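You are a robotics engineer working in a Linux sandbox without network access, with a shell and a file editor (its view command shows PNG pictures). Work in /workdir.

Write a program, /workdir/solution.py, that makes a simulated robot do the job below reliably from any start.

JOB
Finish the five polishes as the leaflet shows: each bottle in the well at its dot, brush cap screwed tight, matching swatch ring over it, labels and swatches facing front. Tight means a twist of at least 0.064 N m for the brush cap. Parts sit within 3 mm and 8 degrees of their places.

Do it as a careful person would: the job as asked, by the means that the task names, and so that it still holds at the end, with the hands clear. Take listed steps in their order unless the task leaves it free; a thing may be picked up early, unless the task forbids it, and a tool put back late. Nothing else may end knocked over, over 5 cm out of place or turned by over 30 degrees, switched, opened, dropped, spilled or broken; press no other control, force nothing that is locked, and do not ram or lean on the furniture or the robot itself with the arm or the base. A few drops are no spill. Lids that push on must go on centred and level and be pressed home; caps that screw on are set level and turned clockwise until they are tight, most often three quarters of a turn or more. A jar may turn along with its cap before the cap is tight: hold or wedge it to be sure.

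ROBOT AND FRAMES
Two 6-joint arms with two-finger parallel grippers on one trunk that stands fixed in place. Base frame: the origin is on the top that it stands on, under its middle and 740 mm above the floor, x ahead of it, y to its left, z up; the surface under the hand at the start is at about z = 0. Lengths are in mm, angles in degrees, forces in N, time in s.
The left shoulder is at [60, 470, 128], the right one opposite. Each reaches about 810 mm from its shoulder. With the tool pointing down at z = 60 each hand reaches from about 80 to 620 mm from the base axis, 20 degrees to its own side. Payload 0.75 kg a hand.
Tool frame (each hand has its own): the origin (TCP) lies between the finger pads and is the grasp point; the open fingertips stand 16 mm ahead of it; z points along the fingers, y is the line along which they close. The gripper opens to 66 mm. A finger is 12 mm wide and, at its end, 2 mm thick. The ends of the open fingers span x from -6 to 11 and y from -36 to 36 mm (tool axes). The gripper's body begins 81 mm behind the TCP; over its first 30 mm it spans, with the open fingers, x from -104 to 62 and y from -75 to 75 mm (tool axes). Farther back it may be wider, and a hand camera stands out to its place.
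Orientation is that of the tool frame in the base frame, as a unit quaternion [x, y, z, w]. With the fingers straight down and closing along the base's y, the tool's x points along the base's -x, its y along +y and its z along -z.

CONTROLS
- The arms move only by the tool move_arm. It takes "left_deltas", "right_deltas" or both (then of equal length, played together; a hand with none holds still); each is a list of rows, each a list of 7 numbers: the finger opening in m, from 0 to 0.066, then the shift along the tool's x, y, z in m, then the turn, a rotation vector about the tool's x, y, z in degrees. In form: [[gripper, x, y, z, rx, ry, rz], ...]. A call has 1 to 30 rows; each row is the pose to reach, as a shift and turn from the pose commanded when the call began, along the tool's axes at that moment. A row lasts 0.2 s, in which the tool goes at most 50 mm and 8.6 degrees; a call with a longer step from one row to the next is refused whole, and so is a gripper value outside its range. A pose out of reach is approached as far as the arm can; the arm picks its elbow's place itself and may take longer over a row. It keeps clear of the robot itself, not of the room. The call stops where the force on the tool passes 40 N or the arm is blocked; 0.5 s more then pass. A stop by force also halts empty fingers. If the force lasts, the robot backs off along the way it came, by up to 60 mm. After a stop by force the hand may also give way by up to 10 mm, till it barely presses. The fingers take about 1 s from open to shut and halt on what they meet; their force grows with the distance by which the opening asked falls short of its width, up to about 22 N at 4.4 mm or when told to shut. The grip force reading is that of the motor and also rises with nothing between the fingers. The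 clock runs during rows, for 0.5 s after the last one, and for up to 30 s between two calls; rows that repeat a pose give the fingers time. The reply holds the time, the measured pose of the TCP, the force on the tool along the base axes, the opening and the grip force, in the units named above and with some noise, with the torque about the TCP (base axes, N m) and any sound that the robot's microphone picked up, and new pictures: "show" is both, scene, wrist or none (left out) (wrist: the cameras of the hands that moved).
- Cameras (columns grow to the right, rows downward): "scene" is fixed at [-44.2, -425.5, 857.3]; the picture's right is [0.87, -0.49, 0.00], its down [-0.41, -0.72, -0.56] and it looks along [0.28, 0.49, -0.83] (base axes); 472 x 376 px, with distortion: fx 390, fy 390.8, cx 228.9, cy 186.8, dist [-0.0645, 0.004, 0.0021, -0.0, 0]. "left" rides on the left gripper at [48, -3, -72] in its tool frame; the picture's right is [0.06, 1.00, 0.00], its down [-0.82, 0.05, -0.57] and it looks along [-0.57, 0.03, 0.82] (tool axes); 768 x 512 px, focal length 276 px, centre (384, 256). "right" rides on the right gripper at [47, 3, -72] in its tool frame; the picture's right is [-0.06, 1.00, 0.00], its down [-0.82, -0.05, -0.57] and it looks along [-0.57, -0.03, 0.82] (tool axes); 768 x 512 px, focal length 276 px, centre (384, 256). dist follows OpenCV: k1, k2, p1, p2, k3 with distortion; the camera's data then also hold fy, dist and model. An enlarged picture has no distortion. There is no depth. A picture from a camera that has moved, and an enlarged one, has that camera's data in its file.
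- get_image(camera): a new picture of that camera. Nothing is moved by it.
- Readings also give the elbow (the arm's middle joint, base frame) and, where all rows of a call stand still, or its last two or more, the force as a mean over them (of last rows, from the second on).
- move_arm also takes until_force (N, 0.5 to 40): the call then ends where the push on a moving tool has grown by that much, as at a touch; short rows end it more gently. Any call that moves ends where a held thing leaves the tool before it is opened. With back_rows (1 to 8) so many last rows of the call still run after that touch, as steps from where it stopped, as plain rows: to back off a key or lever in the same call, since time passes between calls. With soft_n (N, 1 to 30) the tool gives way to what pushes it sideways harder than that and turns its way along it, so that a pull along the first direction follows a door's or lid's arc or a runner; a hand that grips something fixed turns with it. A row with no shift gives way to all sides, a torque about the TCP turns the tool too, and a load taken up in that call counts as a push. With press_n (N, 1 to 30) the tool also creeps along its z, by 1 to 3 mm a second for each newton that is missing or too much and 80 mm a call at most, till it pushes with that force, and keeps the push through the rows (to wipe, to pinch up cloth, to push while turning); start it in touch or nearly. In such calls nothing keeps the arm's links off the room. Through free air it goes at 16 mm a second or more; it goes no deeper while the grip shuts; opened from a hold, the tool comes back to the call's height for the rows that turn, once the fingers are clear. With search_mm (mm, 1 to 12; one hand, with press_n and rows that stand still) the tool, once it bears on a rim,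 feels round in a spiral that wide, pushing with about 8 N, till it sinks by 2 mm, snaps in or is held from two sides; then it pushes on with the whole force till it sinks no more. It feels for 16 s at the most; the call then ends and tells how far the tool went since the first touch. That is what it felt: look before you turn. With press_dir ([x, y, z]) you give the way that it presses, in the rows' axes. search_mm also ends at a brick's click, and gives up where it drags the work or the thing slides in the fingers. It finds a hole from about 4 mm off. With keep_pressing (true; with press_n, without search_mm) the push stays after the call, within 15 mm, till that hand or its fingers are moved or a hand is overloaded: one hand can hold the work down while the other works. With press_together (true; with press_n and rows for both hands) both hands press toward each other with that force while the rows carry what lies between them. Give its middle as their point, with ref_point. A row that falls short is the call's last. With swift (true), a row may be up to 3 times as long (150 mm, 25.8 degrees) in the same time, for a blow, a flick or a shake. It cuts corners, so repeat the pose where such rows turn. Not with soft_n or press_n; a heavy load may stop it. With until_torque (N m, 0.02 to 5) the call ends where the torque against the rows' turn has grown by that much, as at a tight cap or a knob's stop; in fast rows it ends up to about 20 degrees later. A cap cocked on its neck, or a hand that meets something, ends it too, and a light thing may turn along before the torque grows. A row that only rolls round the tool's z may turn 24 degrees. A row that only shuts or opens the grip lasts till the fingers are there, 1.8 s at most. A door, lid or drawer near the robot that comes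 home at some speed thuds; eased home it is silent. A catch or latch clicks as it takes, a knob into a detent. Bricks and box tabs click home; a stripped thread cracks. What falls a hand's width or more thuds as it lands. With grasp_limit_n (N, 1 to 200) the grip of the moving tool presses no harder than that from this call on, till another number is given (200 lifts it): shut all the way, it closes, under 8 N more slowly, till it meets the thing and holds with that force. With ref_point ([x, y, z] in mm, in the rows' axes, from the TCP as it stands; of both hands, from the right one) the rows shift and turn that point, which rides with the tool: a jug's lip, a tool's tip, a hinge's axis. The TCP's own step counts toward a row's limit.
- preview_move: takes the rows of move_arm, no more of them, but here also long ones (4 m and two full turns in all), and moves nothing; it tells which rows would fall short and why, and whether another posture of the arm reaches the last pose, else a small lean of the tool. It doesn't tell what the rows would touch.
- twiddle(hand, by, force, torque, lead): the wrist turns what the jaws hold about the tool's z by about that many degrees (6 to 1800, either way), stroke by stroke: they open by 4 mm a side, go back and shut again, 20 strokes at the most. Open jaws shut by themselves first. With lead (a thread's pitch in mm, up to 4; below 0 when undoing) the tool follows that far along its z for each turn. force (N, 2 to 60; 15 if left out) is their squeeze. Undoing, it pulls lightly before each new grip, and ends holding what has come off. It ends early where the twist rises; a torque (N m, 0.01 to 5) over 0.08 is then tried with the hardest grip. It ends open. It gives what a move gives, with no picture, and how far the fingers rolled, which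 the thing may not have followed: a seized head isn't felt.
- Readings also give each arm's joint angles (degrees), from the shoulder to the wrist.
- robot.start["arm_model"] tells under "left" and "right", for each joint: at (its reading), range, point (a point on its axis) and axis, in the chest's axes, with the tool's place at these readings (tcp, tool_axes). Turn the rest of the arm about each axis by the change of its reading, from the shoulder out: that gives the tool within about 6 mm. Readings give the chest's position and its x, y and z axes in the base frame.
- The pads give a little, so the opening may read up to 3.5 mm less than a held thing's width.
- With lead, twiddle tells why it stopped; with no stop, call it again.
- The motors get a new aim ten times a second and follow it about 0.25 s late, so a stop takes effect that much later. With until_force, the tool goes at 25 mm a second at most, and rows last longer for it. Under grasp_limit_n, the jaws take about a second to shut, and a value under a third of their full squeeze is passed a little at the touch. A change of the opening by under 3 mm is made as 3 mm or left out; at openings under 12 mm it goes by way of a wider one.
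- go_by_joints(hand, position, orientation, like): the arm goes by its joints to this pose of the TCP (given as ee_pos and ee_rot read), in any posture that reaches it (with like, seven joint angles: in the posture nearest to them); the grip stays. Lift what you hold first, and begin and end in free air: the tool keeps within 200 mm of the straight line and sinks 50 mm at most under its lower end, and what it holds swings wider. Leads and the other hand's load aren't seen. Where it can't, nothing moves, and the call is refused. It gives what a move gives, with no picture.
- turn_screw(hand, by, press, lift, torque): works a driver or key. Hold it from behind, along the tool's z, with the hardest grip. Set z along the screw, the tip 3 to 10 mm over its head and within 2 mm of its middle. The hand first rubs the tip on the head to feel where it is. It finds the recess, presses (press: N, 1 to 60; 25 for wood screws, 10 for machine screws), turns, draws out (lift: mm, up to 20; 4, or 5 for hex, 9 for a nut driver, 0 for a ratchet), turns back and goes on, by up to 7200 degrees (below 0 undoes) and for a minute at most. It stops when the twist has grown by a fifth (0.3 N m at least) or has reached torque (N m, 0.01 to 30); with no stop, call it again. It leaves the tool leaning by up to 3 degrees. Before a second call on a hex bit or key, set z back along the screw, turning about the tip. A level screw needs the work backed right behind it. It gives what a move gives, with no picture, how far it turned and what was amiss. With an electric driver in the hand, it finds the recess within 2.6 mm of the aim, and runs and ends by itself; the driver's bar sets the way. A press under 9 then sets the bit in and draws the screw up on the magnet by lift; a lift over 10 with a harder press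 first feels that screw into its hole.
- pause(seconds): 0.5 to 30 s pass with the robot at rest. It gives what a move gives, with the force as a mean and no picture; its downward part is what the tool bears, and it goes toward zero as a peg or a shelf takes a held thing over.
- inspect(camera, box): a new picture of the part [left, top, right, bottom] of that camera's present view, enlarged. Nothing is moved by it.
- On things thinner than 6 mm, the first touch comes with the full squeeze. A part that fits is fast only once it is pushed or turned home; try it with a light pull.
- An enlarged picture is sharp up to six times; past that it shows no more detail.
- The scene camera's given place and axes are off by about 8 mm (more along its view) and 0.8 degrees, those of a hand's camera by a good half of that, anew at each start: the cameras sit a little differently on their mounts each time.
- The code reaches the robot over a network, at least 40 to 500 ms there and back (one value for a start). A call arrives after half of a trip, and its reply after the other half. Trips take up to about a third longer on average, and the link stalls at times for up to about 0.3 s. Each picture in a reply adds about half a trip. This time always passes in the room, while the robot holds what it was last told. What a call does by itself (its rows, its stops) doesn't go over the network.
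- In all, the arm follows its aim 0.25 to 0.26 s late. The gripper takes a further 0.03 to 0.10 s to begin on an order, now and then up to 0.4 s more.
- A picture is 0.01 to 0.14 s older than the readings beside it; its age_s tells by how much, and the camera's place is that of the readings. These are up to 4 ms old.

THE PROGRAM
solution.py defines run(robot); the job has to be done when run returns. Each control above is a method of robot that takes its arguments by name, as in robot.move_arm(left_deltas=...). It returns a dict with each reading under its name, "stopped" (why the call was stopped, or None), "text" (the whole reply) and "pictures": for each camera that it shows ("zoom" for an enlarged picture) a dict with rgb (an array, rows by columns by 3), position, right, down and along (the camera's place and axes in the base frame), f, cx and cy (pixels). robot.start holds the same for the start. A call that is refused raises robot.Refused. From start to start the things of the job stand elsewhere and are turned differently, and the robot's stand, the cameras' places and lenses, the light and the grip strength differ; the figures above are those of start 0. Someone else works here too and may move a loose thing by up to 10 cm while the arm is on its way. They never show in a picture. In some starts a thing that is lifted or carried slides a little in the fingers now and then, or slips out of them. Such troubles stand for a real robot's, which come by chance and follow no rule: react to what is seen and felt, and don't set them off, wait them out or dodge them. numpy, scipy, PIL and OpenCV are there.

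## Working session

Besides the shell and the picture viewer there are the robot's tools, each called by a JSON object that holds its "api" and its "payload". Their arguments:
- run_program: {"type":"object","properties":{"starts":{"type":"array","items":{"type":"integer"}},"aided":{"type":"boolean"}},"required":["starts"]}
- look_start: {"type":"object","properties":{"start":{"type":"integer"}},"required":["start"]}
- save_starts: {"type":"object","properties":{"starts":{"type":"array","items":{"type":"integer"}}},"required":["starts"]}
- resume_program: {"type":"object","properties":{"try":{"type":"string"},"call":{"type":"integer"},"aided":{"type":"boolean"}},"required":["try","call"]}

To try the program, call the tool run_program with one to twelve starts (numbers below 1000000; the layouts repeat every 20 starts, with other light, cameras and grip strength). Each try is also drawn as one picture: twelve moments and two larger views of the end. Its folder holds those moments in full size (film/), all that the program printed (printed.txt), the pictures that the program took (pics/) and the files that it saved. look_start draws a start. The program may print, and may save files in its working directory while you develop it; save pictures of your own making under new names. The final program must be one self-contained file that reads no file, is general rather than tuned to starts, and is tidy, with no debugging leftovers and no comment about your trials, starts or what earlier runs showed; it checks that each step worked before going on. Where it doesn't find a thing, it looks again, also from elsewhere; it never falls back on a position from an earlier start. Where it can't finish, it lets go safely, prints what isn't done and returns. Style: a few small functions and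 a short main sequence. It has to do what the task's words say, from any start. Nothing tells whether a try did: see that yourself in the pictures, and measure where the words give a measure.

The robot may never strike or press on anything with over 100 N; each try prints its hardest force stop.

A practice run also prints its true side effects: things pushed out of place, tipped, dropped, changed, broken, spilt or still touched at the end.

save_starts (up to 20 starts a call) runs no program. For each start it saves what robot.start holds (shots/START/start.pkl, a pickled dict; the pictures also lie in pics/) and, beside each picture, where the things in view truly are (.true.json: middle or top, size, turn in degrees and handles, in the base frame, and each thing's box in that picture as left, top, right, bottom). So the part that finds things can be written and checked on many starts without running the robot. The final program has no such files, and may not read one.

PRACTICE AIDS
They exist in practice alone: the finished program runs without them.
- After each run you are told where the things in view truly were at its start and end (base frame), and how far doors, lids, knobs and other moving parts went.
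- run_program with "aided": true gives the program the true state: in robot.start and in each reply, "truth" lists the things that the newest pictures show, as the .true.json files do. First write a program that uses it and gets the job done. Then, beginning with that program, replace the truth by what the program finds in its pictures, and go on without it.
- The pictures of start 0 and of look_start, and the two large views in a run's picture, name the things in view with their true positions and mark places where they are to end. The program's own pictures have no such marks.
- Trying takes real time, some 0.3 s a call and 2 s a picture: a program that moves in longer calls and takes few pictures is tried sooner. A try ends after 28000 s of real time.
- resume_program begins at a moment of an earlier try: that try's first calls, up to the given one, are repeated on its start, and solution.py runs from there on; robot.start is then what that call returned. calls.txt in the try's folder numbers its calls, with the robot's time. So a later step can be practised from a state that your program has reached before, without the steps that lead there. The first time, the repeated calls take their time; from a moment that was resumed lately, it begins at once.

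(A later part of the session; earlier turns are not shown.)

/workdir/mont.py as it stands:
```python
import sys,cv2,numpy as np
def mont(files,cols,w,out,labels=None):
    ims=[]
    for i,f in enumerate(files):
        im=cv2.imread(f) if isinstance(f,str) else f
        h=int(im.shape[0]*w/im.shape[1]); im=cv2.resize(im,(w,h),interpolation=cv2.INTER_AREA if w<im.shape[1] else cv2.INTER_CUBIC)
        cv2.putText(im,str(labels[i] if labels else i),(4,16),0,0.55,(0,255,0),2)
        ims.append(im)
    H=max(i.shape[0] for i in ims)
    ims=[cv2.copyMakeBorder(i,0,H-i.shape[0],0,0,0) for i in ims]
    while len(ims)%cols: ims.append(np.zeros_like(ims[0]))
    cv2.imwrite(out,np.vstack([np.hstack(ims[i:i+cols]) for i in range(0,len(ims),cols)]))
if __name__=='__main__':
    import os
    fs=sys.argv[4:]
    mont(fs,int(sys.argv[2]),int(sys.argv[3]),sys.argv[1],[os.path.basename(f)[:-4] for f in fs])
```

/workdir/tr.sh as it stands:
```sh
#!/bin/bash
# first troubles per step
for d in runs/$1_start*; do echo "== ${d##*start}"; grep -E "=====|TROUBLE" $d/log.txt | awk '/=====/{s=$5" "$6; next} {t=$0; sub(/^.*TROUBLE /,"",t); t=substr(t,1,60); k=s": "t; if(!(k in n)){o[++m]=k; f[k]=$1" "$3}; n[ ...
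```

{"api": "run_program", "payload": {"starts": [328,334,342,343,344,347,337,341,346,345]}}

```text
start 328: the program ran to its end; ended at 1342 s after 749 calls; force stops 0; side effects: none; picture: runs/026_start328/film.png
truly, at the start (base frame, mm): house color rack middle [285.0, 40.0, 11.0], turned -96.0 degrees; house polish bottle middle [258.0, 363.0, 30.0], turned -103.0 degrees; house polish bottle middle [255.0, 295.0, 30.0], turned -92.0 degrees; house polish bottle middle [334.0, 391.0, 30.0], turned -100.0 degrees; house polish bottle middle [338.0, 335.0, 30.0], turned 124.0 degrees; swatch ring middle [261.0, -168.0, 19.0], turned -90.0 degrees; swatch ring middle [261.0, -214.0, 19.0], turned -90.0 degrees; swatch ring middle [261.0, -260.0, 19.0], turned -90.0 degrees; swatch ring middle [261.0, -306.0, 19.0], turned -90.0 degrees; swatch ring middle [261.0, -352.0, 19.0], turned -90.0 degrees; brush cap middle [357.0, -161.0, 15.0], turned 10.0 degrees; brush cap middle [330.0, -214.0, 41.0], turned -90.0 degrees; brush cap middle [330.0, -260.0, 41.0], turned -90.0 degrees; brush cap middle [330.0, -306.0, 41.0], turned -90.0 degrees; brush cap middle [330.0, -352.0, 41.0], turned -90.0 degrees; polish set leaflet middle [502.0, 72.0, 133.0], turned -91.0 degrees
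truly, at the end (base frame, mm): house color rack middle [285.0, 40.0, 11.0], turned -97.0 degrees; house polish bottle middle [292.0, 39.0, 33.0], turned -97.0 degrees; house polish bottle middle [278.0, -76.0, 33.0], turned -100.0 degrees; house polish bottle middle [305.0, 154.0, 33.0], turned -97.0 degrees; house polish bottle middle [298.0, 96.0, 33.0], turned -97.0 degrees; house polish bottle middle [285.0, -18.0, 33.0], turned -98.0 degrees; swatch ring middle [283.0, -18.0, 58.0], turned -99.0 degrees; swatch ring middle [303.0, 154.0, 58.0], turned -96.0 degrees; swatch ring middle [277.0, -75.0, 58.0], turned -97.0 degrees; swatch ring middle [290.0, 39.0, 58.0], turned -98.0 degrees; swatch ring middle [297.0, 97.0, 58.0], turned -96.0 degrees; brush cap middle [278.0, -76.0, 48.0], turned 141.0 degrees; brush cap middle [305.0, 154.0, 48.0], turned -14.0 degrees; brush cap middle [298.0, 96.0, 48.0], turned -60.0 degrees; brush cap middle [292.0, 39.0, 48.0], turned -52.0 degrees; brush cap middle [285.0, -18.0, 48.0], turned -46.0 degrees

start 334: the program ran to its end; ended at 961 s after 670 calls; force stops 0; side effects: house yellow cap is still touched; picture: runs/026_start334/film.png
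truly, at the start (base frame, mm): house color rack middle [373.0, -57.0, 11.0], turned -87.0 degrees; house polish bottle middle [309.0, 313.0, 30.0], turned -115.0 degrees; house polish bottle middle [311.0, 239.0, 30.0], turned 82.0 degrees; house polish bottle middle [316.0, 152.0, 30.0], turned 47.0 degrees; house polish bottle middle [385.0, 284.0, 30.0], turned -99.0 degrees; house polish bottle middle [382.0, 184.0, 30.0], turned -162.0 degrees; swatch ring middle [300.0, -265.0, 19.0], turned -94.0 degrees; swatch ring middle [297.0, -311.0, 19.0], turned -94.0 degrees; swatch ring middle [294.0, -357.0, 19.0], turned -94.0 degrees; swatch ring middle [291.0, -403.0, 19.0], turned -94.0 degrees; swatch ring middle [288.0, -449.0, 19.0], turned -94.0 degrees; brush cap middle [368.0, -270.0, 41.0], turned -94.0 degrees; brush cap middle [390.0, -315.0, 15.0], turned -90.0 degrees; brush cap middle [362.0, -361.0, 41.0], turned -94.0 degrees; brush cap middle [359.0, -407.0, 41.0], turned -94.0 degrees; brush cap middle [356.0, -453.0, 41.0], turned -94.0 degrees
truly, at the end (base frame, mm): house color rack middle [373.0, -57.0, 11.0], turned -87.0 degrees; house polish bottle middle [379.0, -56.0, 33.0], turned -87.0 degrees; house polish bottle middle [385.0, -172.0, 33.0], turned -87.0 degrees; house polish bottle middle [373.0, 59.0, 33.0], turned -87.0 degrees; house polish bottle middle [376.0, 2.0, 33.0], turned -87.0 degrees; house polish bottle middle [382.0, -114.0, 33.0], turned -87.0 degrees; swatch ring middle [293.0, -266.0, 19.0], turned -93.0 degrees; swatch ring middle [291.0, -312.0, 19.0], turned -93.0 degrees; swatch ring middle [289.0, -358.0, 19.0], turned -93.0 degrees; swatch ring middle [287.0, -404.0, 19.0], turned -93.0 degrees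; swatch ring middle [285.0, -450.0, 19.0], turned -93.0 degrees; brush cap middle [373.0, 59.0, 54.0], turned -112.0 degrees; brush cap middle [261.0, -57.0, 246.0], turned 112.0 degrees; brush cap middle [382.0, -114.0, 54.0], turned -46.0 degrees; bottle board middle [346.0, 252.0, 3.0], turned -94.0 degrees; polish set leaflet middle [578.0, -38.0, 133.0], turned -84.0 degrees
^^^^
  File "solution.py", line 1662, in work_through
    queue = [polish for polish in queue if not attempt(bench, step, polish)]
                                               ~~~~~~~^^^^^^^^^^^^^^^^^^^^^
  File "solution.py", line 1647, in attempt
    DBG.note('=====', step.__name__, polish.colour)  #DBG
    ~~~~~~~~^^^^^^^^^^^^^^^^^^^^^^^^^^^^^^^^^^^^^^^
  File "solution.py", line 1705, in note
    if a[0] == '=====' and DBG.troubles > 12: raise RuntimeError('enough troubles')
                                              ^^^^^^^^^^^^^^^^^^^^^^^^^^^^^^^^^^^^^
RuntimeError: enough troubles

start 342: the program ran to its end; ended at 1538 s after 749 calls; force stops 0; side effects: none; picture: runs/026_start342/film.png
truly, at the start (base frame, mm): house color rack middle [340.0, -64.0, 11.0], turned -92.0 degrees; house polish bottle middle [312.0, 347.0, 30.0], turned -84.0 degrees; house polish bottle middle [328.0, 281.0, 30.0], turned 111.0 degrees; house polish bottle middle [322.0, 201.0, 30.0], turned -53.0 degrees; house polish bottle middle [383.0, 314.0, 30.0], turned -95.0 degrees; house polish bottle middle [382.0, 243.0, 30.0], turned -81.0 degrees; swatch ring middle [311.0, -268.0, 19.0], turned -90.0 degrees; swatch ring middle [311.0, -314.0, 19.0], turned -90.0 degrees; swatch ring middle [311.0, -360.0, 19.0], turned -90.0 degrees; swatch ring middle [311.0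, -406.0, 19.0], turned -90.0 degrees; swatch ring middle [311.0, -452.0, 19.0], turned -90.0 degrees; brush cap middle [380.0, -268.0, 41.0], turned -90.0 degrees; brush cap middle [380.0, -314.0, 41.0], turned -90.0 degrees; brush cap middle [380.0, -360.0, 41.0], turned -90.0 degrees; brush cap middle [411.0, -391.0, 15.0], turned -99.0 degrees; brush cap middle [380.0, -452.0, 41.0], turned -90.0 degrees
truly, at the end (base frame, mm): house color rack middle [340.0, -64.0, 11.0], turned -92.0 degrees; house polish bottle middle [347.0, -63.0, 33.0], turned -92.0 degrees; house polish bottle middle [344.0, -179.0, 33.0], turned -93.0 degrees; house polish bottle middle [350.0, 52.0, 33.0], turned -92.0 degrees; house polish bottle middle [348.0, -6.0, 33.0], turned -94.0 degrees; house polish bottle middle [345.0, -121.0, 33.0], turned -92.0 degrees; swatch ring middle [344.0, -122.0, 58.0], turned -93.0 degrees; swatch ring middle [348.0, 51.0, 58.0], turned -94.0 degrees; swatch ring middle [343.0, -180.0, 58.0], turned -92.0 degrees; swatch ring middle [345.0, -62.0, 58.0], turned -91.0 degrees; swatch ring middle [347.0, -5.0, 58.0], turned -91.0 degrees; brush cap middle [350.0, 52.0, 48.0], turned -45.0 degrees; brush cap middle [348.0, -6.0, 48.0], turned -58.0 degrees; brush cap middle [347.0, -63.0, 48.0], turned -53.0 degrees; brush cap middle [344.0, -179.0, 48.0], turned 133.0 degrees; brush cap middle [345.0, -121.0, 48.0], turned -98.0 degrees

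start 343: the program ran to its end; ended at 1298 s after 732 calls; force stops 1, the hardest at 48 N; side effects: house teal cap is still touched; picture: runs/026_start343/film.png
truly, at the start (base frame, mm): house color rack middle [284.0, 47.0, 11.0], turned -79.0 degrees; house polish bottle middle [248.0, 398.0, 30.0], turned 22.0 degrees; house polish bottle middle [256.0, 351.0, 30.0], turned -91.0 degrees; house polish bottle middle [267.0, 284.0, 30.0], turned -80.0 degrees; house polish bottle middle [324.0, 395.0, 30.0], turned -88.0 degrees; house polish bottle middle [332.0, 324.0, 30.0], turned -74.0 degrees; swatch ring middle [257.0, -166.0, 19.0], turned -93.0 degrees; swatch ring middle [255.0, -212.0, 19.0], turned -93.0 degrees; swatch ring middle [253.0, -258.0, 19.0], turned -93.0 degrees; swatch ring middle [251.0, -304.0, 19.0], turned -93.0 degrees; swatch ring middle [243.0, -364.0, 19.0], turned 176.0 degrees; brush cap middle [326.0, -169.0, 41.0], turned -93.0 degrees; brush cap middle [324.0, -215.0, 41.0], turned -93.0 degrees; brush cap middle [348.0, -277.0, 15.0], turned 93.0 degrees; brush cap middle [320.0, -307.0, 41.0], turned -93.0 degrees; brush cap middle [318.0, -353.0, 41.0], turned -93.0 degrees
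truly, at the end (base frame, mm): house color rack middle [284.0, 47.0, 11.0], turned -79.0 degrees; house polish bottle middle [289.0, 49.0, 33.0], turned -79.0 degrees; house polish bottle middle [219.0, 56.0, 15.0], turned -96.0 degrees; house polish bottle middle [268.0, 162.0, 33.0], turned -79.0 degrees; house polish bottle middle [279.0, 106.0, 33.0], turned -79.0 degrees; house polish bottle middle [302.0, -8.0, 33.0], turned -79.0 degrees; swatch ring middle [254.0, -166.0, 19.0], turned -93.0 degrees; swatch ring middle [252.0, -212.0, 19.0], turned -93.0 degrees; swatch ring middle [250.0, -258.0, 19.0], turned -93.0 degrees; swatch ring middle [248.0, -304.0, 19.0], turned -93.0 degrees; swatch ring middle [240.0, -364.0, 19.0], turned 176.0 degrees; brush cap middle [268.0, 162.0, 54.0], turned -34.0 degrees; brush cap middle [279.0, 106.0, 54.0], turned -98.0 degrees; brush cap middle [266.0, -64.0, 246.0], turned 93.0 degrees; brush cap middle [289.0, 49.0, 54.0], turned -60.0 degrees; brush cap middle [302.0, -8.0, 54.0], turned 57.0 degrees
^^^^
  File "solution.py", line 1662, in work_through
    queue = [polish for polish in queue if not attempt(bench, step, polish)]
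                                               ~~~~~~~^^^^^^^^^^^^^^^^^^^^^
  File "solution.py", line 1647, in attempt
    DBG.note('=====', step.__name__, polish.colour)  #DBG
    ~~~~~~~~^^^^^^^^^^^^^^^^^^^^^^^^^^^^^^^^^^^^^^^
  File "solution.py", line 1705, in note
    if a[0] == '=====' and DBG.troubles > 12: raise RuntimeError('enough troubles')
                                              ^^^^^^^^^^^^^^^^^^^^^^^^^^^^^^^^^^^^^
RuntimeError: enough troubles

start 344: the program ran to its end; ended at 1347 s after 828 calls; force stops 0; side effects: none; picture: runs/026_start344/film.png
truly, at the start (base frame, mm): house color rack middle [226.0, 19.0, 11.0], turned 87.0 degrees; house polish bottle middle [219.0, 402.0, 30.0], turned -91.0 degrees; house polish bottle middle [212.0, 316.0, 30.0], turned -74.0 degrees; house polish bottle middle [203.0, 267.0, 30.0], turned -94.0 degrees; house polish bottle middle [285.0, 361.0, 30.0], turned -102.0 degrees; house polish bottle middle [276.0, 257.0, 30.0], turned 17.0 degrees; swatch ring middle [218.0, -215.0, 19.0], turned -92.0 degrees; swatch ring middle [217.0, -261.0, 19.0], turned -92.0 degrees; swatch ring middle [215.0, -307.0, 19.0], turned -92.0 degrees; swatch ring middle [213.0, -353.0, 19.0], turned -92.0 degrees; swatch ring middle [212.0, -399.0, 19.0], turned -92.0 degrees; brush cap middle [287.0, -217.0, 41.0], turned -92.0 degrees; brush cap middle [286.0, -263.0, 41.0], turned -92.0 degrees; brush cap middle [284.0, -309.0, 41.0], turned -92.0 degrees; brush cap middle [256.0, -358.0, 15.0], turned -100.0 degrees; brush cap middle [281.0, -401.0, 41.0], turned -92.0 degrees
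truly, at the end (base frame, mm): house color rack middle [226.0, 19.0, 11.0], turned 87.0 degrees; house polish bottle middle [219.0, 19.0, 33.0], turned 84.0 degrees; house polish bottle middle [225.0, 135.0, 33.0], turned 86.0 degrees; house polish bottle middle [214.0, -96.0, 33.0], turned 84.0 degrees; house polish bottle middle [217.0, -39.0, 33.0], turned 84.0 degrees; house polish bottle middle [223.0, 77.0, 33.0], turned 86.0 degrees; swatch ring middle [225.0, 76.0, 58.0], turned 86.0 degrees; swatch ring middle [215.0, -96.0, 58.0], turned 88.0 degrees; swatch ring middle [228.0, 134.0, 58.0], turned 83.0 degrees; swatch ring middle [221.0, 20.0, 58.0], turned 85.0 degrees; swatch ring middle [218.0, -38.0, 58.0], turned 88.0 degrees; brush cap middle [225.0, 135.0, 48.0], turned -14.0 degrees; brush cap middle [223.0, 77.0, 48.0], turned -12.0 degrees; brush cap middle [219.0, 19.0, 48.0], turned -67.0 degrees; brush cap middle [214.0, -96.0, 48.0], turned -21.0 degrees; brush cap middle [217.0, -39.0, 48.0], turned -31.0 degrees

start 347: the program ran to its end; ended at 970 s after 584 calls; force stops 1, the hardest at 51 N; side effects: house purple cap is still touched; picture: runs/026_start347/film.png
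truly, at the start (base frame, mm): house color rack middle [400.0, 6.0, 11.0], turned 85.0 degrees; house polish bottle middle [307.0, 376.0, 30.0], turned 169.0 degrees; house polish bottle middle [314.0, 308.0, 30.0], turned -108.0 degrees; house polish bottle middle [305.0, 240.0, 30.0], turned -97.0 degrees; house polish bottle middle [392.0, 329.0, 30.0], turned -105.0 degrees; house polish bottle middle [378.0, 260.0, 30.0], turned -91.0 degrees; swatch ring middle [296.0, -219.0, 19.0], turned -86.0 degrees; swatch ring middle [299.0, -264.0, 19.0], turned -86.0 degrees; swatch ring middle [303.0, -310.0, 19.0], turned -86.0 degrees; swatch ring middle [306.0, -356.0, 19.0], turned -86.0 degrees; swatch ring middle [309.0, -402.0, 19.0], turned -86.0 degrees; brush cap middle [365.0, -214.0, 41.0], turned -86.0 degrees; brush cap middle [368.0, -260.0, 41.0], turned -86.0 degrees; brush cap middle [371.0, -306.0, 41.0], turned -86.0 degrees; brush cap middle [345.0, -357.0, 15.0], turned 85.0 degrees; brush cap middle [378.0, -397.0, 41.0], turned -86.0 degrees
truly, at the end (base frame, mm): house color rack middle [400.0, 6.0, 11.0], turned 85.0 degrees; house polish bottle middle [393.0, 6.0, 33.0], turned 85.0 degrees; house polish bottle middle [404.0, 121.0, 33.0], turned 85.0 degrees; house polish bottle middle [383.0, -108.0, 33.0], turned 85.0 degrees; house polish bottle middle [389.0, -51.0, 33.0], turned 85.0 degrees; house polish bottle middle [400.0, 65.0, 33.0], turned 85.0 degrees; swatch ring middle [300.0, -219.0, 19.0], turned -85.0 degrees; swatch ring middle [304.0, -265.0, 19.0], turned -85.0 degrees; swatch ring middle [308.0, -311.0, 19.0], turned -85.0 degrees; swatch ring middle [307.0, -358.0, 19.0], turned -84.0 degrees; swatch ring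 middle [315.0, -403.0, 19.0], turned -85.0 degrees; brush cap middle [404.0, 121.0, 54.0], turned -52.0 degrees; brush cap middle [400.0, 65.0, 54.0], turned -24.0 degrees; brush cap middle [393.0, 6.0, 54.0], turned -63.0 degrees; brush cap middle [384.0, -109.0, 133.0], turned 115.0 degrees; brush cap middle [389.0, -51.0, 54.0], turned -8.0 degrees
^^^^
  File "solution.py", line 1662, in work_through
    queue = [polish for polish in queue if not attempt(bench, step, polish)]
                                               ~~~~~~~^^^^^^^^^^^^^^^^^^^^^
  File "solution.py", line 1647, in attempt
    DBG.note('=====', step.__name__, polish.colour)  #DBG
    ~~~~~~~~^^^^^^^^^^^^^^^^^^^^^^^^^^^^^^^^^^^^^^^
  File "solution.py", line 1705, in note
    if a[0] == '=====' and DBG.troubles > 12: raise RuntimeError('enough troubles')
                                              ^^^^^^^^^^^^^^^^^^^^^^^^^^^^^^^^^^^^^
RuntimeError: enough troubles

start 337: the program ran to its end; ended at 588 s after 337 calls; force stops 0; side effects: none; picture: runs/026_start337/film.png
truly, at the start (base frame, mm): house color rack middle [352.0, -22.0, 11.0], turned -91.0 degrees; house polish bottle middle [305.0, 329.0, 30.0], turned -82.0 degrees; house polish bottle middle [307.0, 253.0, 30.0], turned 7.0 degrees; house polish bottle middle [311.0, 193.0, 30.0], turned -85.0 degrees; house polish bottle middle [377.0, 298.0, 30.0], turned -93.0 degrees; house polish bottle middle [379.0, 227.0, 30.0], turned -79.0 degrees; swatch ring middle [331.0, -257.0, 19.0], turned -93.0 degrees; swatch ring middle [329.0, -303.0, 19.0], turned -93.0 degrees; swatch ring middle [326.0, -349.0, 19.0], turned -93.0 degrees; swatch ring middle [324.0, -395.0, 19.0], turned -93.0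 degrees; swatch ring middle [319.0, -456.0, 19.0], turned 104.0 degrees; brush cap middle [400.0, -261.0, 41.0], turned -93.0 degrees; brush cap middle [398.0, -307.0, 41.0], turned -93.0 degrees; brush cap middle [395.0, -353.0, 41.0], turned -93.0 degrees; brush cap middle [419.0, -403.0, 15.0], turned -97.0 degrees; brush cap middle [390.0, -444.0, 41.0], turned -93.0 degrees
truly, at the end (base frame, mm): house color rack middle [350.0, -19.0, 11.0], turned -91.0 degrees; house polish bottle middle [357.0, -20.0, 33.0], turned -91.0 degrees; house polish bottle middle [355.0, -136.0, 33.0], turned -91.0 degrees; house polish bottle middle [358.0, 97.0, 33.0], turned -91.0 degrees; house polish bottle middle [358.0, 39.0, 33.0], turned -91.0 degrees; house polish bottle middle [356.0, -78.0, 33.0], turned -91.0 degrees; swatch ring middle [331.0, -257.0, 19.0], turned -93.0 degrees; swatch ring middle [329.0, -303.0, 19.0], turned -93.0 degrees; swatch ring middle [326.0, -349.0, 19.0], turned -93.0 degrees; swatch ring middle [324.0, -395.0, 19.0], turned -93.0 degrees; swatch ring middle [319.0, -456.0, 19.0], turned 104.0 degrees; brush cap middle [358.0, 97.0, 54.0], turned -34.0 degrees; brush cap middle [358.0, 39.0, 54.0], turned -50.0 degrees; brush cap middle [357.0, -20.0, 54.0], turned -14.0 degrees; brush cap middle [417.0, -402.0, 15.0], turned 177.0 degrees; brush cap middle [356.0, -78.0, 54.0], turned -56.0 degrees
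^^^^
  File "solution.py", line 1662, in work_through
    queue = [polish for polish in queue if not attempt(bench, step, polish)]
                                               ~~~~~~~^^^^^^^^^^^^^^^^^^^^^
  File "solution.py", line 1647, in attempt
    DBG.note('=====', step.__name__, polish.colour)  #DBG
    ~~~~~~~~^^^^^^^^^^^^^^^^^^^^^^^^^^^^^^^^^^^^^^^
  File "solution.py", line 1705, in note
    if a[0] == '=====' and DBG.troubles > 12: raise RuntimeError('enough troubles')
                                              ^^^^^^^^^^^^^^^^^^^^^^^^^^^^^^^^^^^^^
RuntimeError: enough troubles

start 341: the program ran to its end; ended at 1365 s after 816 calls; force stops 0; side effects: none; picture: runs/026_start341/film.png
truly, at the start (base frame, mm): house color rack middle [311.0, 48.0, 11.0], turned -93.0 degrees; house polish bottle middle [260.0, 353.0, 30.0], turned -101.0 degrees; house polish bottle middle [251.0, 267.0, 30.0], turned -139.0 degrees; house polish bottle middle [335.0, 384.0, 30.0], turned -98.0 degrees; house polish bottle middle [349.0, 311.0, 30.0], turned -162.0 degrees; swatch ring middle [243.0, -164.0, 19.0], turned -90.0 degrees; swatch ring middle [243.0, -210.0, 19.0], turned -90.0 degrees; swatch ring middle [243.0, -256.0, 19.0], turned -90.0 degrees; swatch ring middle [243.0, -302.0, 19.0], turned -90.0 degrees; swatch ring middle [244.0, -362.0, 19.0], turned 77.0 degrees; brush cap middle [312.0, -165.0, 41.0], turned -90.0 degrees; brush cap middle [312.0, -211.0, 41.0], turned -90.0 degrees; brush cap middle [312.0, -257.0, 41.0], turned -90.0 degrees; brush cap middle [285.0, -310.0, 15.0], turned 86.0 degrees; brush cap middle [312.0, -349.0, 41.0], turned -90.0 degrees; polish set leaflet middle [546.0, 129.0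, 133.0], turned -90.0 degrees
truly, at the end (base frame, mm): house color rack middle [311.0, 48.0, 11.0], turned -93.0 degrees; house polish bottle middle [318.0, 47.0, 33.0], turned -93.0 degrees; house polish bottle middle [312.0, -69.0, 33.0], turned -93.0 degrees; house polish bottle middle [323.0, 163.0, 33.0], turned -96.0 degrees; house polish bottle middle [320.0, 106.0, 33.0], turned -94.0 degrees; house polish bottle middle [314.0, -11.0, 33.0], turned -93.0 degrees; swatch ring middle [312.0, -10.0, 58.0], turned -92.0 degrees; swatch ring middle [322.0, 164.0, 58.0], turned -94.0 degrees; swatch ring middle [310.0, -69.0, 58.0], turned -89.0 degrees; swatch ring middle [317.0, 47.0, 58.0], turned -96.0 degrees; swatch ring middle [318.0, 106.0, 58.0], turned -93.0 degrees; brush cap middle [323.0, 163.0, 48.0], turned -49.0 degrees; brush cap middle [320.0, 106.0, 48.0], turned -104.0 degrees; brush cap middle [318.0, 47.0, 48.0], turned -72.0 degrees; brush cap middle [312.0, -69.0, 48.0], turned -50.0 degrees; brush cap middle [314.0, -11.0, 48.0], turned -54.0 degrees

start 346: the program ran to its end; ended at 1392 s after 923 calls; force stops 0; side effects: none; picture: runs/026_start346/film.png
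truly, at the start (base frame, mm): house color rack middle [367.0, 47.0, 11.0], turned 95.0 degrees; house polish bottle middle [289.0, 421.0, 30.0], turned -91.0 degrees; house polish bottle middle [279.0, 354.0, 30.0], turned -105.0 degrees; house polish bottle middle [274.0, 286.0, 30.0], turned -94.0 degrees; house polish bottle middle [355.0, 380.0, 30.0], turned -102.0 degrees; house polish bottle middle [346.0, 309.0, 30.0], turned -88.0 degrees; swatch ring middle [258.0, -156.0, 19.0], turned -92.0 degrees; swatch ring middle [256.0, -202.0, 19.0], turned -92.0 degrees; swatch ring middle [255.0, -248.0, 19.0], turned -92.0 degrees; swatch ring middle [253.0, -294.0, 19.0], turned -92.0 degrees; swatch ring middle [251.0, -340.0, 19.0], turned -92.0 degrees; brush cap middle [327.0, -159.0, 41.0], turned -92.0 degrees; brush cap middle [325.0, -205.0, 41.0], turned -92.0 degrees; brush cap middle [323.0, -251.0, 41.0], turned -92.0 degrees; brush cap middle [322.0, -296.0, 41.0], turned -92.0 degrees; brush cap middle [320.0, -342.0, 41.0], turned -92.0 degrees
truly, at the end (base frame, mm): house color rack middle [367.0, 47.0, 11.0], turned 95.0 degrees; house polish bottle middle [361.0, 47.0, 33.0], turned 95.0 degrees; house polish bottle middle [352.0, 162.0, 33.0], turned 93.0 degrees; house polish bottle middle [369.0, -69.0, 33.0], turned 93.0 degrees; house polish bottle middle [365.0, -11.0, 33.0], turned 94.0 degrees; house polish bottle middle [356.0, 104.0, 33.0], turned 95.0 degrees; swatch ring middle [358.0, 105.0, 58.0], turned 97.0 degrees; swatch ring middle [372.0, -69.0, 58.0], turned 95.0 degrees; swatch ring middle [353.0, 162.0, 58.0], turned 92.0 degrees; swatch ring middle [363.0, 48.0, 58.0], turned 96.0 degrees; swatch ring middle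 [367.0, -12.0, 58.0], turned 92.0 degrees; brush cap middle [352.0, 162.0, 48.0], turned -23.0 degrees; brush cap middle [356.0, 104.0, 48.0], turned -53.0 degrees; brush cap middle [361.0, 47.0, 48.0], turned -97.0 degrees; brush cap middle [365.0, -11.0, 48.0], turned -34.0 degrees; brush cap middle [369.0, -69.0, 48.0], turned -103.0 degrees

start 345: the program ran to its end; ended at 1380 s after 847 calls; force stops 0; side effects: none; picture: runs/026_start345/film.png
truly, at the start (base frame, mm): house color rack middle [300.0, 39.0, 11.0], turned -83.0 degrees; house polish bottle middle [271.0, 439.0, 30.0], turned -81.0 degrees; house polish bottle middle [272.0, 371.0, 30.0], turned -95.0 degrees; house polish bottle middle [278.0, 303.0, 30.0], turned -84.0 degrees; house polish bottle middle [343.0, 409.0, 30.0], turned -92.0 degrees; house polish bottle middle [342.0, 350.0, 30.0], turned 108.0 degrees; swatch ring middle [261.0, -168.0, 19.0], turned -90.0 degrees; swatch ring middle [261.0, -214.0, 19.0], turned -90.0 degrees; swatch ring middle [261.0, -260.0, 19.0], turned -90.0 degrees; swatch ring middle [261.0, -306.0, 19.0], turned -90.0 degrees; swatch ring middle [261.0, -352.0, 19.0], turned -90.0 degrees; brush cap middle [330.0, -168.0, 41.0], turned -90.0 degrees; brush cap middle [330.0, -214.0, 41.0], turned -90.0 degrees; brush cap middle [330.0, -260.0, 41.0], turned -90.0 degrees; brush cap middle [330.0, -306.0, 41.0], turned -90.0 degrees; brush cap middle [330.0, -352.0, 41.0], turned -90.0 degrees
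truly, at the end (base frame, mm): house color rack middle [300.0, 40.0, 11.0], turned -83.0 degrees; house polish bottle middle [306.0, 40.0, 33.0], turned -87.0 degrees; house polish bottle middle [320.0, -75.0, 33.0], turned -86.0 degrees; house polish bottle middle [293.0, 155.0, 33.0], turned -84.0 degrees; house polish bottle middle [300.0, 98.0, 33.0], turned -87.0 degrees; house polish bottle middle [313.0, -17.0, 33.0], turned -85.0 degrees; swatch ring middle [312.0, -17.0, 58.0], turned -86.0 degrees; swatch ring middle [292.0, 154.0, 58.0], turned -83.0 degrees; swatch ring middle [318.0, -74.0, 58.0], turned -83.0 degrees; swatch ring middle [305.0, 40.0, 58.0], turned -86.0 degrees; swatch ring middle [298.0, 99.0, 58.0], turned -83.0 degrees; brush cap middle [293.0, 155.0, 48.0], turned -10.0 degrees; brush cap middle [300.0, 98.0, 48.0], turned -102.0 degrees; brush cap middle [306.0, 40.0, 48.0], turned -110.0 degrees; brush cap middle [313.0, -17.0, 48.0], turned -53.0 degrees; brush cap middle [320.0, -75.0, 48.0], turned -50.0 degrees
```

```bash
cd /workdir; cp -r src src_bak_026; ./tr.sh 026 6; grep -h leaflet runs/026_start*/log.txt
```

```text
== 328
  603 v83 seat_cap pink: the rack is not as it was x5
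  1314 v138 hang_ring pink: the rack is not as it was x1
== 334
  95 v19 stand_bottle pink: the pink bottle is no longer where it was x1
  670 v107 seat_cap purple: the cap does not slip over the neck x1
  780 v125 seat_cap pink: the rack is not as it was x11
== 337
  470 v71 seat_cap pink: there is no room for that grasp of the gold cap x1
  473 v71 seat_cap pink: neither hand can take the gold cap x12
== 341
  399 v58 seat_cap red: the cap does not slip over the neck x1
  1063 v114 hang_ring red: the rack is not as it was x1
  1272 v139 hang_ring pink: the rack is not as it was x5
== 342
  245 v29 stand_bottle purple: stopped in row 10 (right hand): the held thing left the tool x1
== 343
  696 v89 seat_cap purple: the cap does not slip over the neck x1
  832 v106 seat_cap pink: the brush has missed the bottle x1
  852 v110 seat_cap pink: the rack is not as it was x10
  966 v129 seat_cap pink: the gold cap has slipped out x1
== 344
  218 v38 stand_bottle purple: the purple bottle is no longer where it was x1
  499 v84 seat_cap purple: the cap does not slip over the neck x1
  532 v89 seat_cap purple: the brush has missed the bottle x1
== 345
  457 v66 seat_cap yellow: the cap does not slip over the neck x1
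  1146 v125 hang_ring red: the rack is not as it was x1
  1350 v151 hang_ring pink: the rack is not as it was x1
== 346
  366 v55 seat_cap pink: the cap does not slip over the neck x1
  986 v115 hang_ring pink: the pink ring is no longer where it was x1
  1340 v156 hang_ring red: the rack is not as it was x2
== 347
  617 v74 seat_cap red: the brush has missed the bottle x10
  677 v88 seat_cap red: the rack is nowhere to be seen x3
  46 c26 v11 leaflet 0.98 [421.62  66.99  -0.25]
  44 c27 v12 leaflet 0.86 [487.91 -51.36   0.01]
  42 c25 v11 leaflet 0.89 [499.05 -48.08  -0.67]
  48 c26 v11 leaflet 1.00 [448.48 128.34   0.83]
  56 c27 v12 leaflet 0.99 [484.54 -10.86  -0.39]
  54 c28 v12 leaflet 0.98 [425.54 106.17   1.34]
  41 c23 v10 leaflet 0.35 [373.98  51.81  -0.44]
  43 c25 v11 leaflet 0.35 [374.72  54.67  -0.16]
  46 c27 v12 leaflet 0.38 [373.87  50.09   0.8 ]
  48 c29 v13 leaflet 0.36 [372.53  32.06   0.07]
  50 c31 v14 leaflet 0.50 [373.26  34.77  -2.19]
  52 c33 v15 leaflet 0.41 [373.44  46.26   0.45]
  46 c24 v10 leaflet 0.94 [442.54  63.1   -1.87]
  39 c24 v10 leaflet 1.00 [445.14  46.23  -1.78]
  48 c24 v10 leaflet 0.96 [509.64 -46.76  -1.22]
```

```bash
cd /workdir; grep -n -B14 -m2 "TROUBLE the rack is not" runs/026_start328/log.txt | cut -c1-200; echo; grep -n -B12 -m1 "TROUBLE the rack is not" runs/026_start341/log.txt | cut -c1-200
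```

```text
302- 554 c357 v77 gap 16.50 [ 1.16 -6.68  0.04 12.13  0.09  0.1 ]
303- 556 c358 v77 END 19.32 [171.49  13.51   9.  ] 90.00 [ 75.9   45.49  69.32   1.22  67.58 -57.2 ]
304- 566 c360 v78 in hand gold cap 0.85 0.87 [-0.29  0.25 -0.75  7.12  0.39 -0.12]
305- 569 c362 v78 settle 1 [-0.65  0.54  0.83]
306- 570 c363 v78 lowered -4 [-0.22 -0.53  4.09] [0.8, -1.3, 10.7]
307- 576 c367 v79 see gold cap 0.89 [ 0.05 -0.3   0.51  0.04  0.07 -0.04]
308- 576 c367 v79 PLAN gold cap 24 18.35 right lean 65.00 [65.19 40.23 83.24 31.19 53.95 94.24]
309- 584 c370 v80 see gold cap 0.82 [-0.45 -0.16 -1.05  0.02 -0.52 -0.  ]
310- 588 c372 v80 settle 1 [-0.3  -0.03  1.17]
311- 590 c373 v80 scoop -0.00 [-0.77  0.51 -1.33  0.05 -0.15 -0.14] [0.0, -2.1, 7.6]
312- 592 c375 v81 gap 16.50 [-0.7   1.27 -1.38  0.02  0.11 -0.09]
313- 594 c376 v81 END 13.36 [290.07 -79.28  56.06] 0.00 [ 83.09  46.08  79.56 -59.97  89.11 129.81]
314- 598 c378 v82 in hand gold cap 0.84 0.86 [ 0.33  0.26 -0.38  0.81 -0.62 -0.13]
315- 598 c378 v82 see pink bottle 0.00 [-0.44  0.53  0.75  0.53  0.06 -0.37]
316: 603 c380 v83 TROUBLE the rack is not as it was
317- 605 c382 v83 ===== seat_cap pink
318- 605 c382 v83 END 13.89 [290.3  -79.69  56.3 ] 0.00 [ 83.18  46.42  79.4  -60.41  89.78 129.45]
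319- 609 c384 v84 in hand gold cap 0.83 0.83 [-0.01  0.16 -0.07  0.29  0.05  0.06]
320- 609 c384 v84 see pink bottle 0.00 [-0.57 -0.1   0.64  0.24 -0.41  1.61]
321: 613 c386 v85 TROUBLE the rack is not as it was

467-1019 c605 v110 in hand red ring 0.70 0.71 [-0.03 -0.14 -0.41  0.13  0.   -0.28]
468-1026 c611 v110 settle 4 [2.13 3.72 0.02]
469-1028 c612 v110 lowered -4 [0.15 1.26 3.96] [2.2, 8.2, 12.5]
470-1033 c616 v111 see red ring 0.89 [ 1.15 -0.16 -0.41 -0.11 -0.11 -0.83]
471-1033 c616 v111 PLAN red ring 1 15.58 left lean 0.00 [-73.02  45.93  68.98   0.79  66.57 -72.47]
472-1045 c620 v112 see red ring 0.83 [ 1.56  1.09  2.78 -1.03 -0.1  -1.12]
473-1052 c625 v112 settle 4 [ 0.76  0.89 -0.64]
474-1053 c626 v112 settle 0 [-0.13 -0.86  1.21]
475-1055 c627 v112 gap 25.90 [-0.26  0.26  1.19  0.08  0.21 -0.04]
476-1056 c628 v112 END 15.52 [315.55 163.2   44.38] 0.00 [-48.8   28.01  89.31   0.69  63.83 -44.89]
477-1060 c630 v113 in hand red ring 0.81 0.81 [-0.4  -0.87  0.04  0.13 -0.1   3.96]
478-1060 c630 v113 see gold cap 0.41 [ 1.36  1.01 -1.01  0.73 -2.07 -0.41]
479:1063 c632 v114 TROUBLE the rack is not as it was
```

```bash
cd /workdir; cat src/b_vision.py
```

```text
# ---------------------------------------------------------------- vision

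# Hue, its tolerance, and least saturation.
PAINTS = {"red": (359, 7, .6), "yellow": (49, 10, .5), "teal": (178, 20, .35), "purple": (274, 20, .35),
          "pink": (333, 19, .25), "gold": (33, 15, .42)}
# Slack of a fit: shifts along and turns about the part's own axes.
STANDING, LOOSE, FALLEN, FLAT = (3, 3, 3, .5, .5, 4), (3, 3, 3, 3, 3, 4), (8, 8, 8, 8, 8, 8), (8, .3, 8, .1, 8, .1)


class View:
    """A picture with the pose of its camera. It keeps track of which of its pixels have a clear sight."""

    def __init__(self, picture, camera, zoom=1):
        self.rgb, self.zoom = picture["rgb"], zoom
        self.image = cv2.GaussianBlur(self.rgb.astype("f4"), (0, 0), .7)
        self.camera, self.focal = camera, picture["f"]
        self.centre = np.array([picture["cx"], picture["cy"]], float)
        self.hsv = cv2.cvtColor(self.image / 255, cv2.COLOR_RGB2HSV)
        self.clear = np.zeros(self.image.shape[:2], "f4")
        self.clear[3:-3, 3:-3] = 1
        coarse = cv2.GaussianBlur(self.rgb.astype("f4"), (0, 0), .7 * zoom)
        dx, dy = (cv2.Sobel(coarse, -1, *order) * zoom / 8 for order in ((1, 0), (0, 1)))
        slopes = np.dstack([(dx * dx - dy * dy).sum(2), 2 * (dx * dy).sum(2)])
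        self.grain = cv2.GaussianBlur(slopes / ((dx * dx + dy * dy).sum(2)[..., None] + 20), (0, 0), zoom)

    def pixels(self, points):
        seen = (points - self.camera[:3, 3]) @ self.camera[:3, :3]
        return seen[..., :2] / np.maximum(seen[..., 2:], 1) * self.focal + self.centre

    def at_height(self, pixels, z):
        rays = (pixels - self.centre) / self.focal @ self.camera[:3, :2].T + self.camera[:3, 2]
        return self.camera[:3, 3] + rays * (z - self.camera[2, 3]) / np.minimum(rays[..., 2:], -1e-3)

    def scale(self, point):
        """Pixels per mm at that point."""
        return self.focal / max((point - self.camera[:3, 3]) @ self.camera[:3, 2], 1)

    def eye(self, pose):
        return put(inv(pose), self.camera[:3, 3])

    def without(self, solids):
        """The view less what these convex bodies cover."""
        view = copy.copy(self)
        view.clear = self.clear.copy()
        for corners in solids:
            hull = cv2.convexHull(np.clip(self.pixels(corners), -9000, 9000).astype("i4"))
            cv2.fillConvexPoly(view.clear, hull, 0)
            cv2.polylines(view.clear, [hull], True, 0, int(2 + 3 * self.zoom))
        return view

    def height_over(self, base, point):
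        """How high a point lies that is right above the base point. Errors in the depth of either drop out."""
        eye = self.camera[:3, 3]
        ray = point - eye
        return eye[2] + ray[2] * ((base - eye)[:2] @ ray[:2]) / (ray[:2] @ ray[:2]) - base[2]

    def paint(self, colour, leeway=0):
        hue, saturation, value = cv2.split(self.hsv)
        if colour == "white":
            return ((saturation < .3) & (value > .35)).astype("f4")
        aim, tolerance, least = PAINTS[colour]
        near = abs((hue - aim + 180) % 360 - 180) < tolerance + leeway
        return (near & (saturation > least) & (value > .08)).astype("f4")

    def trace(self, pose, edges):
        """Where the edges fall in the picture, and their normals there."""
        spots = self.pixels(put(pose, edges[:, :3]))
        along = self.pixels(put(pose, edges[:, :3] + .1 * edges[:, 3:])) - spots
        return spots, along[:, ::-1] * (1, -1) / (norm(along, axis=1)[:, None] + 1e-9)


def sample(image, spots):
    spots = np.clip(spots, -9, 9999).astype("f4")
    found = cv2.remap(image, spots.reshape(-1, *spots.shape[-2:]), None, cv2.INTER_LINEAR)
    return found.reshape(spots.shape[:-1] + image.shape[2:])


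def visible_edges(view, shape, pose, floor):
    edges = shape.edges(view.eye(pose))
    return edges[put(pose, edges[:, :3])[:, 2] > floor]


def match(view, shape, poses, shifts, paint=None, floor=-np.inf, least=.6):
    """Of all these poses, each shifted in all these ways, the one whose edges and colour suit the picture best."""
    best, best_pose = -1, poses[0]
    for pose in poses:
        edges = visible_edges(view, shape, pose, floor)
        x, y = view.trace(pose, edges)[1].T
        spots = view.pixels(put(pose, edges[:, :3]) + shifts[:, None])
        clear = sample(view.clear, spots)
        scores = ((sample(view.grain, spots) * np.c_[x * x - y * y, 2 * x * y]).sum(2) * clear).sum(1)
        scores /= np.maximum(clear.sum(1), min(least * len(edges), 45))
        if paint is not None:
            scores += .3 * sample(paint, view.pixels(put(pose, shape.painted) + shifts[:, None])).mean(1)
        if scores.max() > best:
            best, best_pose = scores.max(), frame(shifts[scores.argmax()]) @ pose
    return best_pose


def nearest_edges(view, spots, normals, reach):
    """How far along each normal the picture has an edge, and whether it has one."""
    steps = span(reach + 1, .5)
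    colours = sample(view.image, spots[:, None] + steps[:, None] * normals[:, None])
    slope = norm(colours[:, 2:] - colours[:, :-2], axis=2)
    before, here, after = slope[:, :-2], slope[:, 1:-1], slope[:, 2:]
    peaks = np.where((here >= before) & (here > after) & (here > 4), np.sqrt(here), 0)
    pick = np.arange(len(spots)), (peaks * np.exp(-(steps[2:-2] / reach) ** 2)).argmax(1)
    fine = (after - before)[pick] / np.maximum(2 * (2 * here - before - after)[pick], 1e-6)
    return steps[2:-2][pick[1]] + .5 * np.clip(fine, -.5, .5), peaks[pick] > 0


def refine(view, shape, pose, slack, floor=-np.inf, start=4, least=.6, axes=None):
    """Fits the pose to edges up to start pixels away, within the slack (shift and turn in its own or the given axes).

    Gives the pose and the share of its edges that the picture bears out; less if under the least share is in sight.
    """
    first, turned = pose, np.kron(np.eye(2), np.eye(3) if axes is None else axes[:3, :3].T @ pose[:3, :3])
    stiffness = turned.T / np.square(slack) @ turned
    for reach in np.geomspace(start * view.zoom, 1.25 + .25 * view.zoom, int(start + view.zoom)):
        edges = visible_edges(view, shape, pose, floor)
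        spots, normals = view.trace(pose, edges)
        clear = sample(view.clear, spots) > .5
        misses, found = nearest_edges(view, spots, normals, reach)
        into_camera = inv(view.camera) @ pose
        seen = put(into_camera, edges[:, :3])
        pull = np.c_[normals, -(normals * (spots - view.centre)).sum(1) / view.focal] * view.focal
        pull = pull / np.maximum(seen[:, 2:], 1) @ into_camera[:3, :3]
        slopes = np.c_[pull, np.radians(np.cross(edges[:, :3], pull))]
        step, gone = np.zeros(6), offset(first, pose)
        for _ in range(4):
            weighted = slopes.T * (clear * found / (1 + (2 * (misses - slopes @ step) / reach) ** 2) ** 2)
            step = np.linalg.solve(weighted @ slopes + stiffness, weighted @ misses - stiffness @ gone)
        pose = pose @ frame(step[:3], step[3:])
    borne_out = clear & found & (abs(misses - slopes @ step) < .55 + .25 * view.zoom)
    return pose, borne_out.sum() / max(clear.sum(), least * len(edges), 1)


def patches(view, paint, z, apart):
    """The middles of the patches of a paint on the table, as points at height z; the broadest come first."""
    ground = view.at_height(np.dstack(np.indices(paint.shape)[::-1]), z)
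    near = norm((ground - view.camera[:3, 3])[..., :2], axis=2) < 1.6 * (view.camera[2, 3] - z)
    paint = paint * view.clear * near * (ground[..., 0] < 540) * (abs(ground[..., 1]) < 590)
    depth, points = cv2.GaussianBlur(cv2.distanceTransform(paint.astype("u1"), cv2.DIST_L2, 3), (0, 0), 1), []
    for _ in range(25):
        _, deepest, _, pixel = cv2.minMaxLoc(depth)
        point = ground[pixel[::-1]]
        if deepest < 1:
            break
        cv2.circle(depth, pixel, int(max(apart * view.scale(point), 1.5 * deepest + 3)), 0, -1)
        if deepest > view.scale(point):
            points.append(point)
    return points


def painted_share(view, shape, pose, paint):
    spots = view.pixels(put(pose, shape.painted))
    clear = sample(view.clear, spots)
    return (sample(paint, spots) * clear).sum() / max(clear.sum(), len(spots) / 4)


def face_swatch(view, pose, paint):
    """The ring's pose turned to suit its swatch, if that is in sight."""
    if sample(view.clear, view.trace(pose, Swatch.edges(view.eye(pose)))[0]).mean() < .35:
        return pose
    pose = match(view, Swatch, [pose @ spin(angle) for angle in span(39, 1.5)], np.zeros((1, 3)), 3 * paint)
    return refine(view, Swatch, pose, (.01, .01, .5, .01, .01, 2), start=1.5)[0]


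def track(view, shape, paint, poses, reach, slack=STANDING, floor=-np.inf, least=.6):
    """The part's pose within reach of one of these, and how well it fits (0 to 1)."""
    shape, tilt = seen_as(shape, poses[0]), tilt_of(poses[0])
    flat = shape is LyingCap and abs(tilt - 90) < 3
    slack = FLAT if flat else np.maximum(slack, LOOSE) if tilt > 4 else slack
    step = max(2.5 * view.zoom / view.scale(poses[0][:3, 3]), reach / 14)
    pose = match(view, shape, poses, grid(span(reach, step), span(reach, step), [0]), paint, floor)
    pose, fit = refine(view, shape, pose, slack, floor, least=least)
    if shape is Ring:
        pose, fit = refine(view, shape, face_swatch(view, pose, paint), (*slack[:5], .5), floor, 2, least)
    if shape is LyingCap:
        poses = [turned(pose, put(pose, shape.middle), yaw) for yaw in span(9, 1.5)]
        pose = match(view, shape, poses, grid(span(2.5, .5), span(2.5, .5), [0]), 4 * view.paint("gold", 8), floor)
        pose, fit = refine(view, shape, pose, slack, floor, 2, least)
        pose, fit = pose @ spin(-np.degrees(np.arctan2(pose[2, 0], pose[2, 1]))), fit * (1 if flat else .85)
    DBG.fit(view, shape, pose, fit, floor)  #DBG
    return pose, fit * min(1, painted_share(view, shape, pose, paint) / .6)


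def spot(view, shape, colour, stances, slack, count):
    """The pose and fit of the part that suits best, in one of these stances, one of so many patches of its colour."""
    paint, found = view.paint(colour), [(None, 0)]
    for stance in stances:
        middle = put(stance, seen_as(shape, stance).middle)
        yaw_sets = [shape.yaws] if tilt_of(stance) < 1 else np.arange(0, 360, 10).reshape(4, -1)
        for point in patches(view, paint, middle[2], .8 * shape.width)[:count]:
            for yaws in yaw_sets:
                poses = [frame(point, (0, 0, yaw)) @ frame(-middle) @ stance for yaw in yaws]
                found.append(track(view, shape, paint, poses, 8 if shape is Ring else 18, slack))
    return max(found, key=lambda hit: hit[1])


def spot_rack(view):
    """The rack's pose from its row of dots, and how well it fits. The view's camera may be well off."""
    blobs = [patches(view, view.paint(colour), Rack.half[2], 10)[:6] for colour in Rack.colours]
    rows = []
    for i, j in [(i, j) for i in range(5) for j in range(i + 1, 5)]:
        for a, b in [(a, b) for a in blobs[i] for b in blobs[j] if 46 < norm(b - a) / (j - i) < 70]:
            expected = [a + (b - a) * (k - i) / (j - i) for k in range(5)]
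            row = {k: p for k in range(5) for p in blobs[k] if norm(p - expected[k]) < 7}
            if len(row) >= 3 and not any(str(row) == str(other) for other in rows):
                rows.append(row)
    fits = [fit_dots(view, row) for row in sorted(rows, key=len, reverse=True)[:4]]
    return max(fits, key=lambda hit: hit[1], default=(None, 0))


def fit_dots(view, row):
    dots, points = Rack.dots[list(row)], np.array(list(row.values()))
    along = spin(bearing(points[-1] - points[0]))
    guess = frame((points - put(along, dots)).mean(0)) @ along
    slack = np.array([30, 30, 12, 3, 3, 10])
    step = least_squares(lambda s: np.r_[(view.pixels(put(guess @ frame(s[:3], s[3:]), dots))
                                          - view.pixels(points)).ravel(), s / slack], np.zeros(6)).x
    return refine(view, Rack, guess @ frame(step[:3], step[3:]), slack, start=6)


def spot_leaflet(view, rack):
    """The leaflet's pose, somewhere behind the rack, and how well it fits."""
    poses = [frame((max(rack[0, 3] + 130, 440), rack[1, 3] + 25, 0), (0, 0, yaw)) @ Leaflet.lean for yaw in span(12, 1.5)]
    pose = match(view, Leaflet, poses, grid(span(66, 3), span(84, 3), [0]), view.paint("white"), least=.4)
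    return refine(view, Leaflet, pose, (3, 3, 3, .5, .5, 2), start=3, least=.3)


def spot_fingers(views, mount):
    """The open fingers' pose in the frame that the mount is given in. They are what stays dark in all views."""
    brightest = np.max([view.rgb for view in views], axis=0)
    lens = {"f": views[0].focal, "cx": views[0].centre[0], "cy": views[0].centre[1]}
    dark = np.where(brightest.max(2, keepdims=True) < .55 * np.median(brightest[:200].max(2)), 0, [200] * 3)
    shifts = grid(span(14, 1), span(12, 1), span(18, 1.5))
    pose = match(View({"rgb": dark, **lens}, mount), Fingers, [np.eye(4)], shifts)
    return refine(View({"rgb": brightest, **lens}, mount), Fingers, pose, (5, 5, 5, .3, .3, .3))[0]


def rim_over_shoulder(view, cap, colour):
    """How high the cap's rim is over the bottle's shoulder: the way down the near side of the neck to the paint."""
    depths = np.arange(36, 3.5, -.25)
    points = put(frame(cap[:3, 3], (0, 0, bearing((view.camera - cap)[:3, 3]))), grid([6.1], (-1.5, 0, 1.5), -depths))
    painted = np.cumsum(sample(view.paint(colour), view.pixels(points)).reshape(3, -1).mean(0) - .5)
    return depths[(painted - np.minimum.accumulate(painted)).argmax()]


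def label_share(view, pose):
    """How white the bottle's front is where the label belongs; 0 if the view doesn't show that face."""
    eye = view.eye(pose) - Bottle.label.mean(0)
    spots = view.pixels(put(pose, Bottle.label))
    if -eye[1] < .2 * norm(eye) or sample(view.clear, spots).mean() < .8:
        return 0
    return sample(view.paint("white"), spots).mean()
```

```bash
cd /workdir; python3 mont.py /tmp/m.png 2 640 runs/026_start328/v082.jpg runs/026_start341/v113.jpg runs/026_start334/v125.jpg runs/026_start334/v124.jpg; grep -n "see pink bottle\|TROUBLE" runs/026_start328/log.txt | sed -n 1,30p | cut -c1-150
```

```text
15:  50 c28 v12 see pink bottle 0.93 [-0.2   0.15  0.89 -0.11 -0.07 -0.53]
25:  57 c30 v13 see pink bottle 0.95 [ 1.68 -0.58 -2.02  0.22 -0.19  0.17]
29:  60 c32 v14 see pink bottle 0.94 [0.59 1.55 0.07 0.22 0.2  0.09]
32:  68 c35 v15 see pink bottle 0.97 [-2.31 -0.99  0.5  -0.09 -0.25  0.2 ]
35:  72 c37 v16 see pink bottle 0.92 [ 1.08  1.9  -0.23 -0.18  0.18 -0.1 ]
37:  76 c39 v17 see pink bottle 0.97 [-0.4   1.17 -1.22 -0.29 -0.34  0.09]
48: 103 c57 v19 see pink bottle 0.97 [-0.33  0.    0.2  -0.39 -0.09 -1.54]
315: 598 c378 v82 see pink bottle 0.00 [-0.44  0.53  0.75  0.53  0.06 -0.37]
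316: 603 c380 v83 TROUBLE the rack is not as it was
320: 609 c384 v84 see pink bottle 0.00 [-0.57 -0.1   0.64  0.24 -0.41  1.61]
321: 613 c386 v85 TROUBLE the rack is not as it was
325: 621 c390 v86 see pink bottle 0.00 [-0.43 -1.63 -0.55 -0.15  0.2   1.4 ]
326: 628 c392 v87 TROUBLE the rack is not as it was
330: 634 c396 v88 see pink bottle 0.00 [-1.22  0.13  0.46  0.5   0.4  -0.47]
331: 638 c398 v89 TROUBLE the rack is not as it was
335: 644 c402 v90 see pink bottle 0.00 [-0.44 -1.04 -0.13  0.06 -0.13  0.  ]
336: 649 c404 v91 TROUBLE the rack is not as it was
350: 692 c433 v96 see pink bottle 0.87 [-0.59  0.33  0.04  0.95 -0.13  1.67]
356: 697 c437 v97 see pink bottle 0.90 [-0.65 -0.69  0.39  0.67  0.71 -0.78]
519:1314 c728 v138 TROUBLE the rack is not as it was
```

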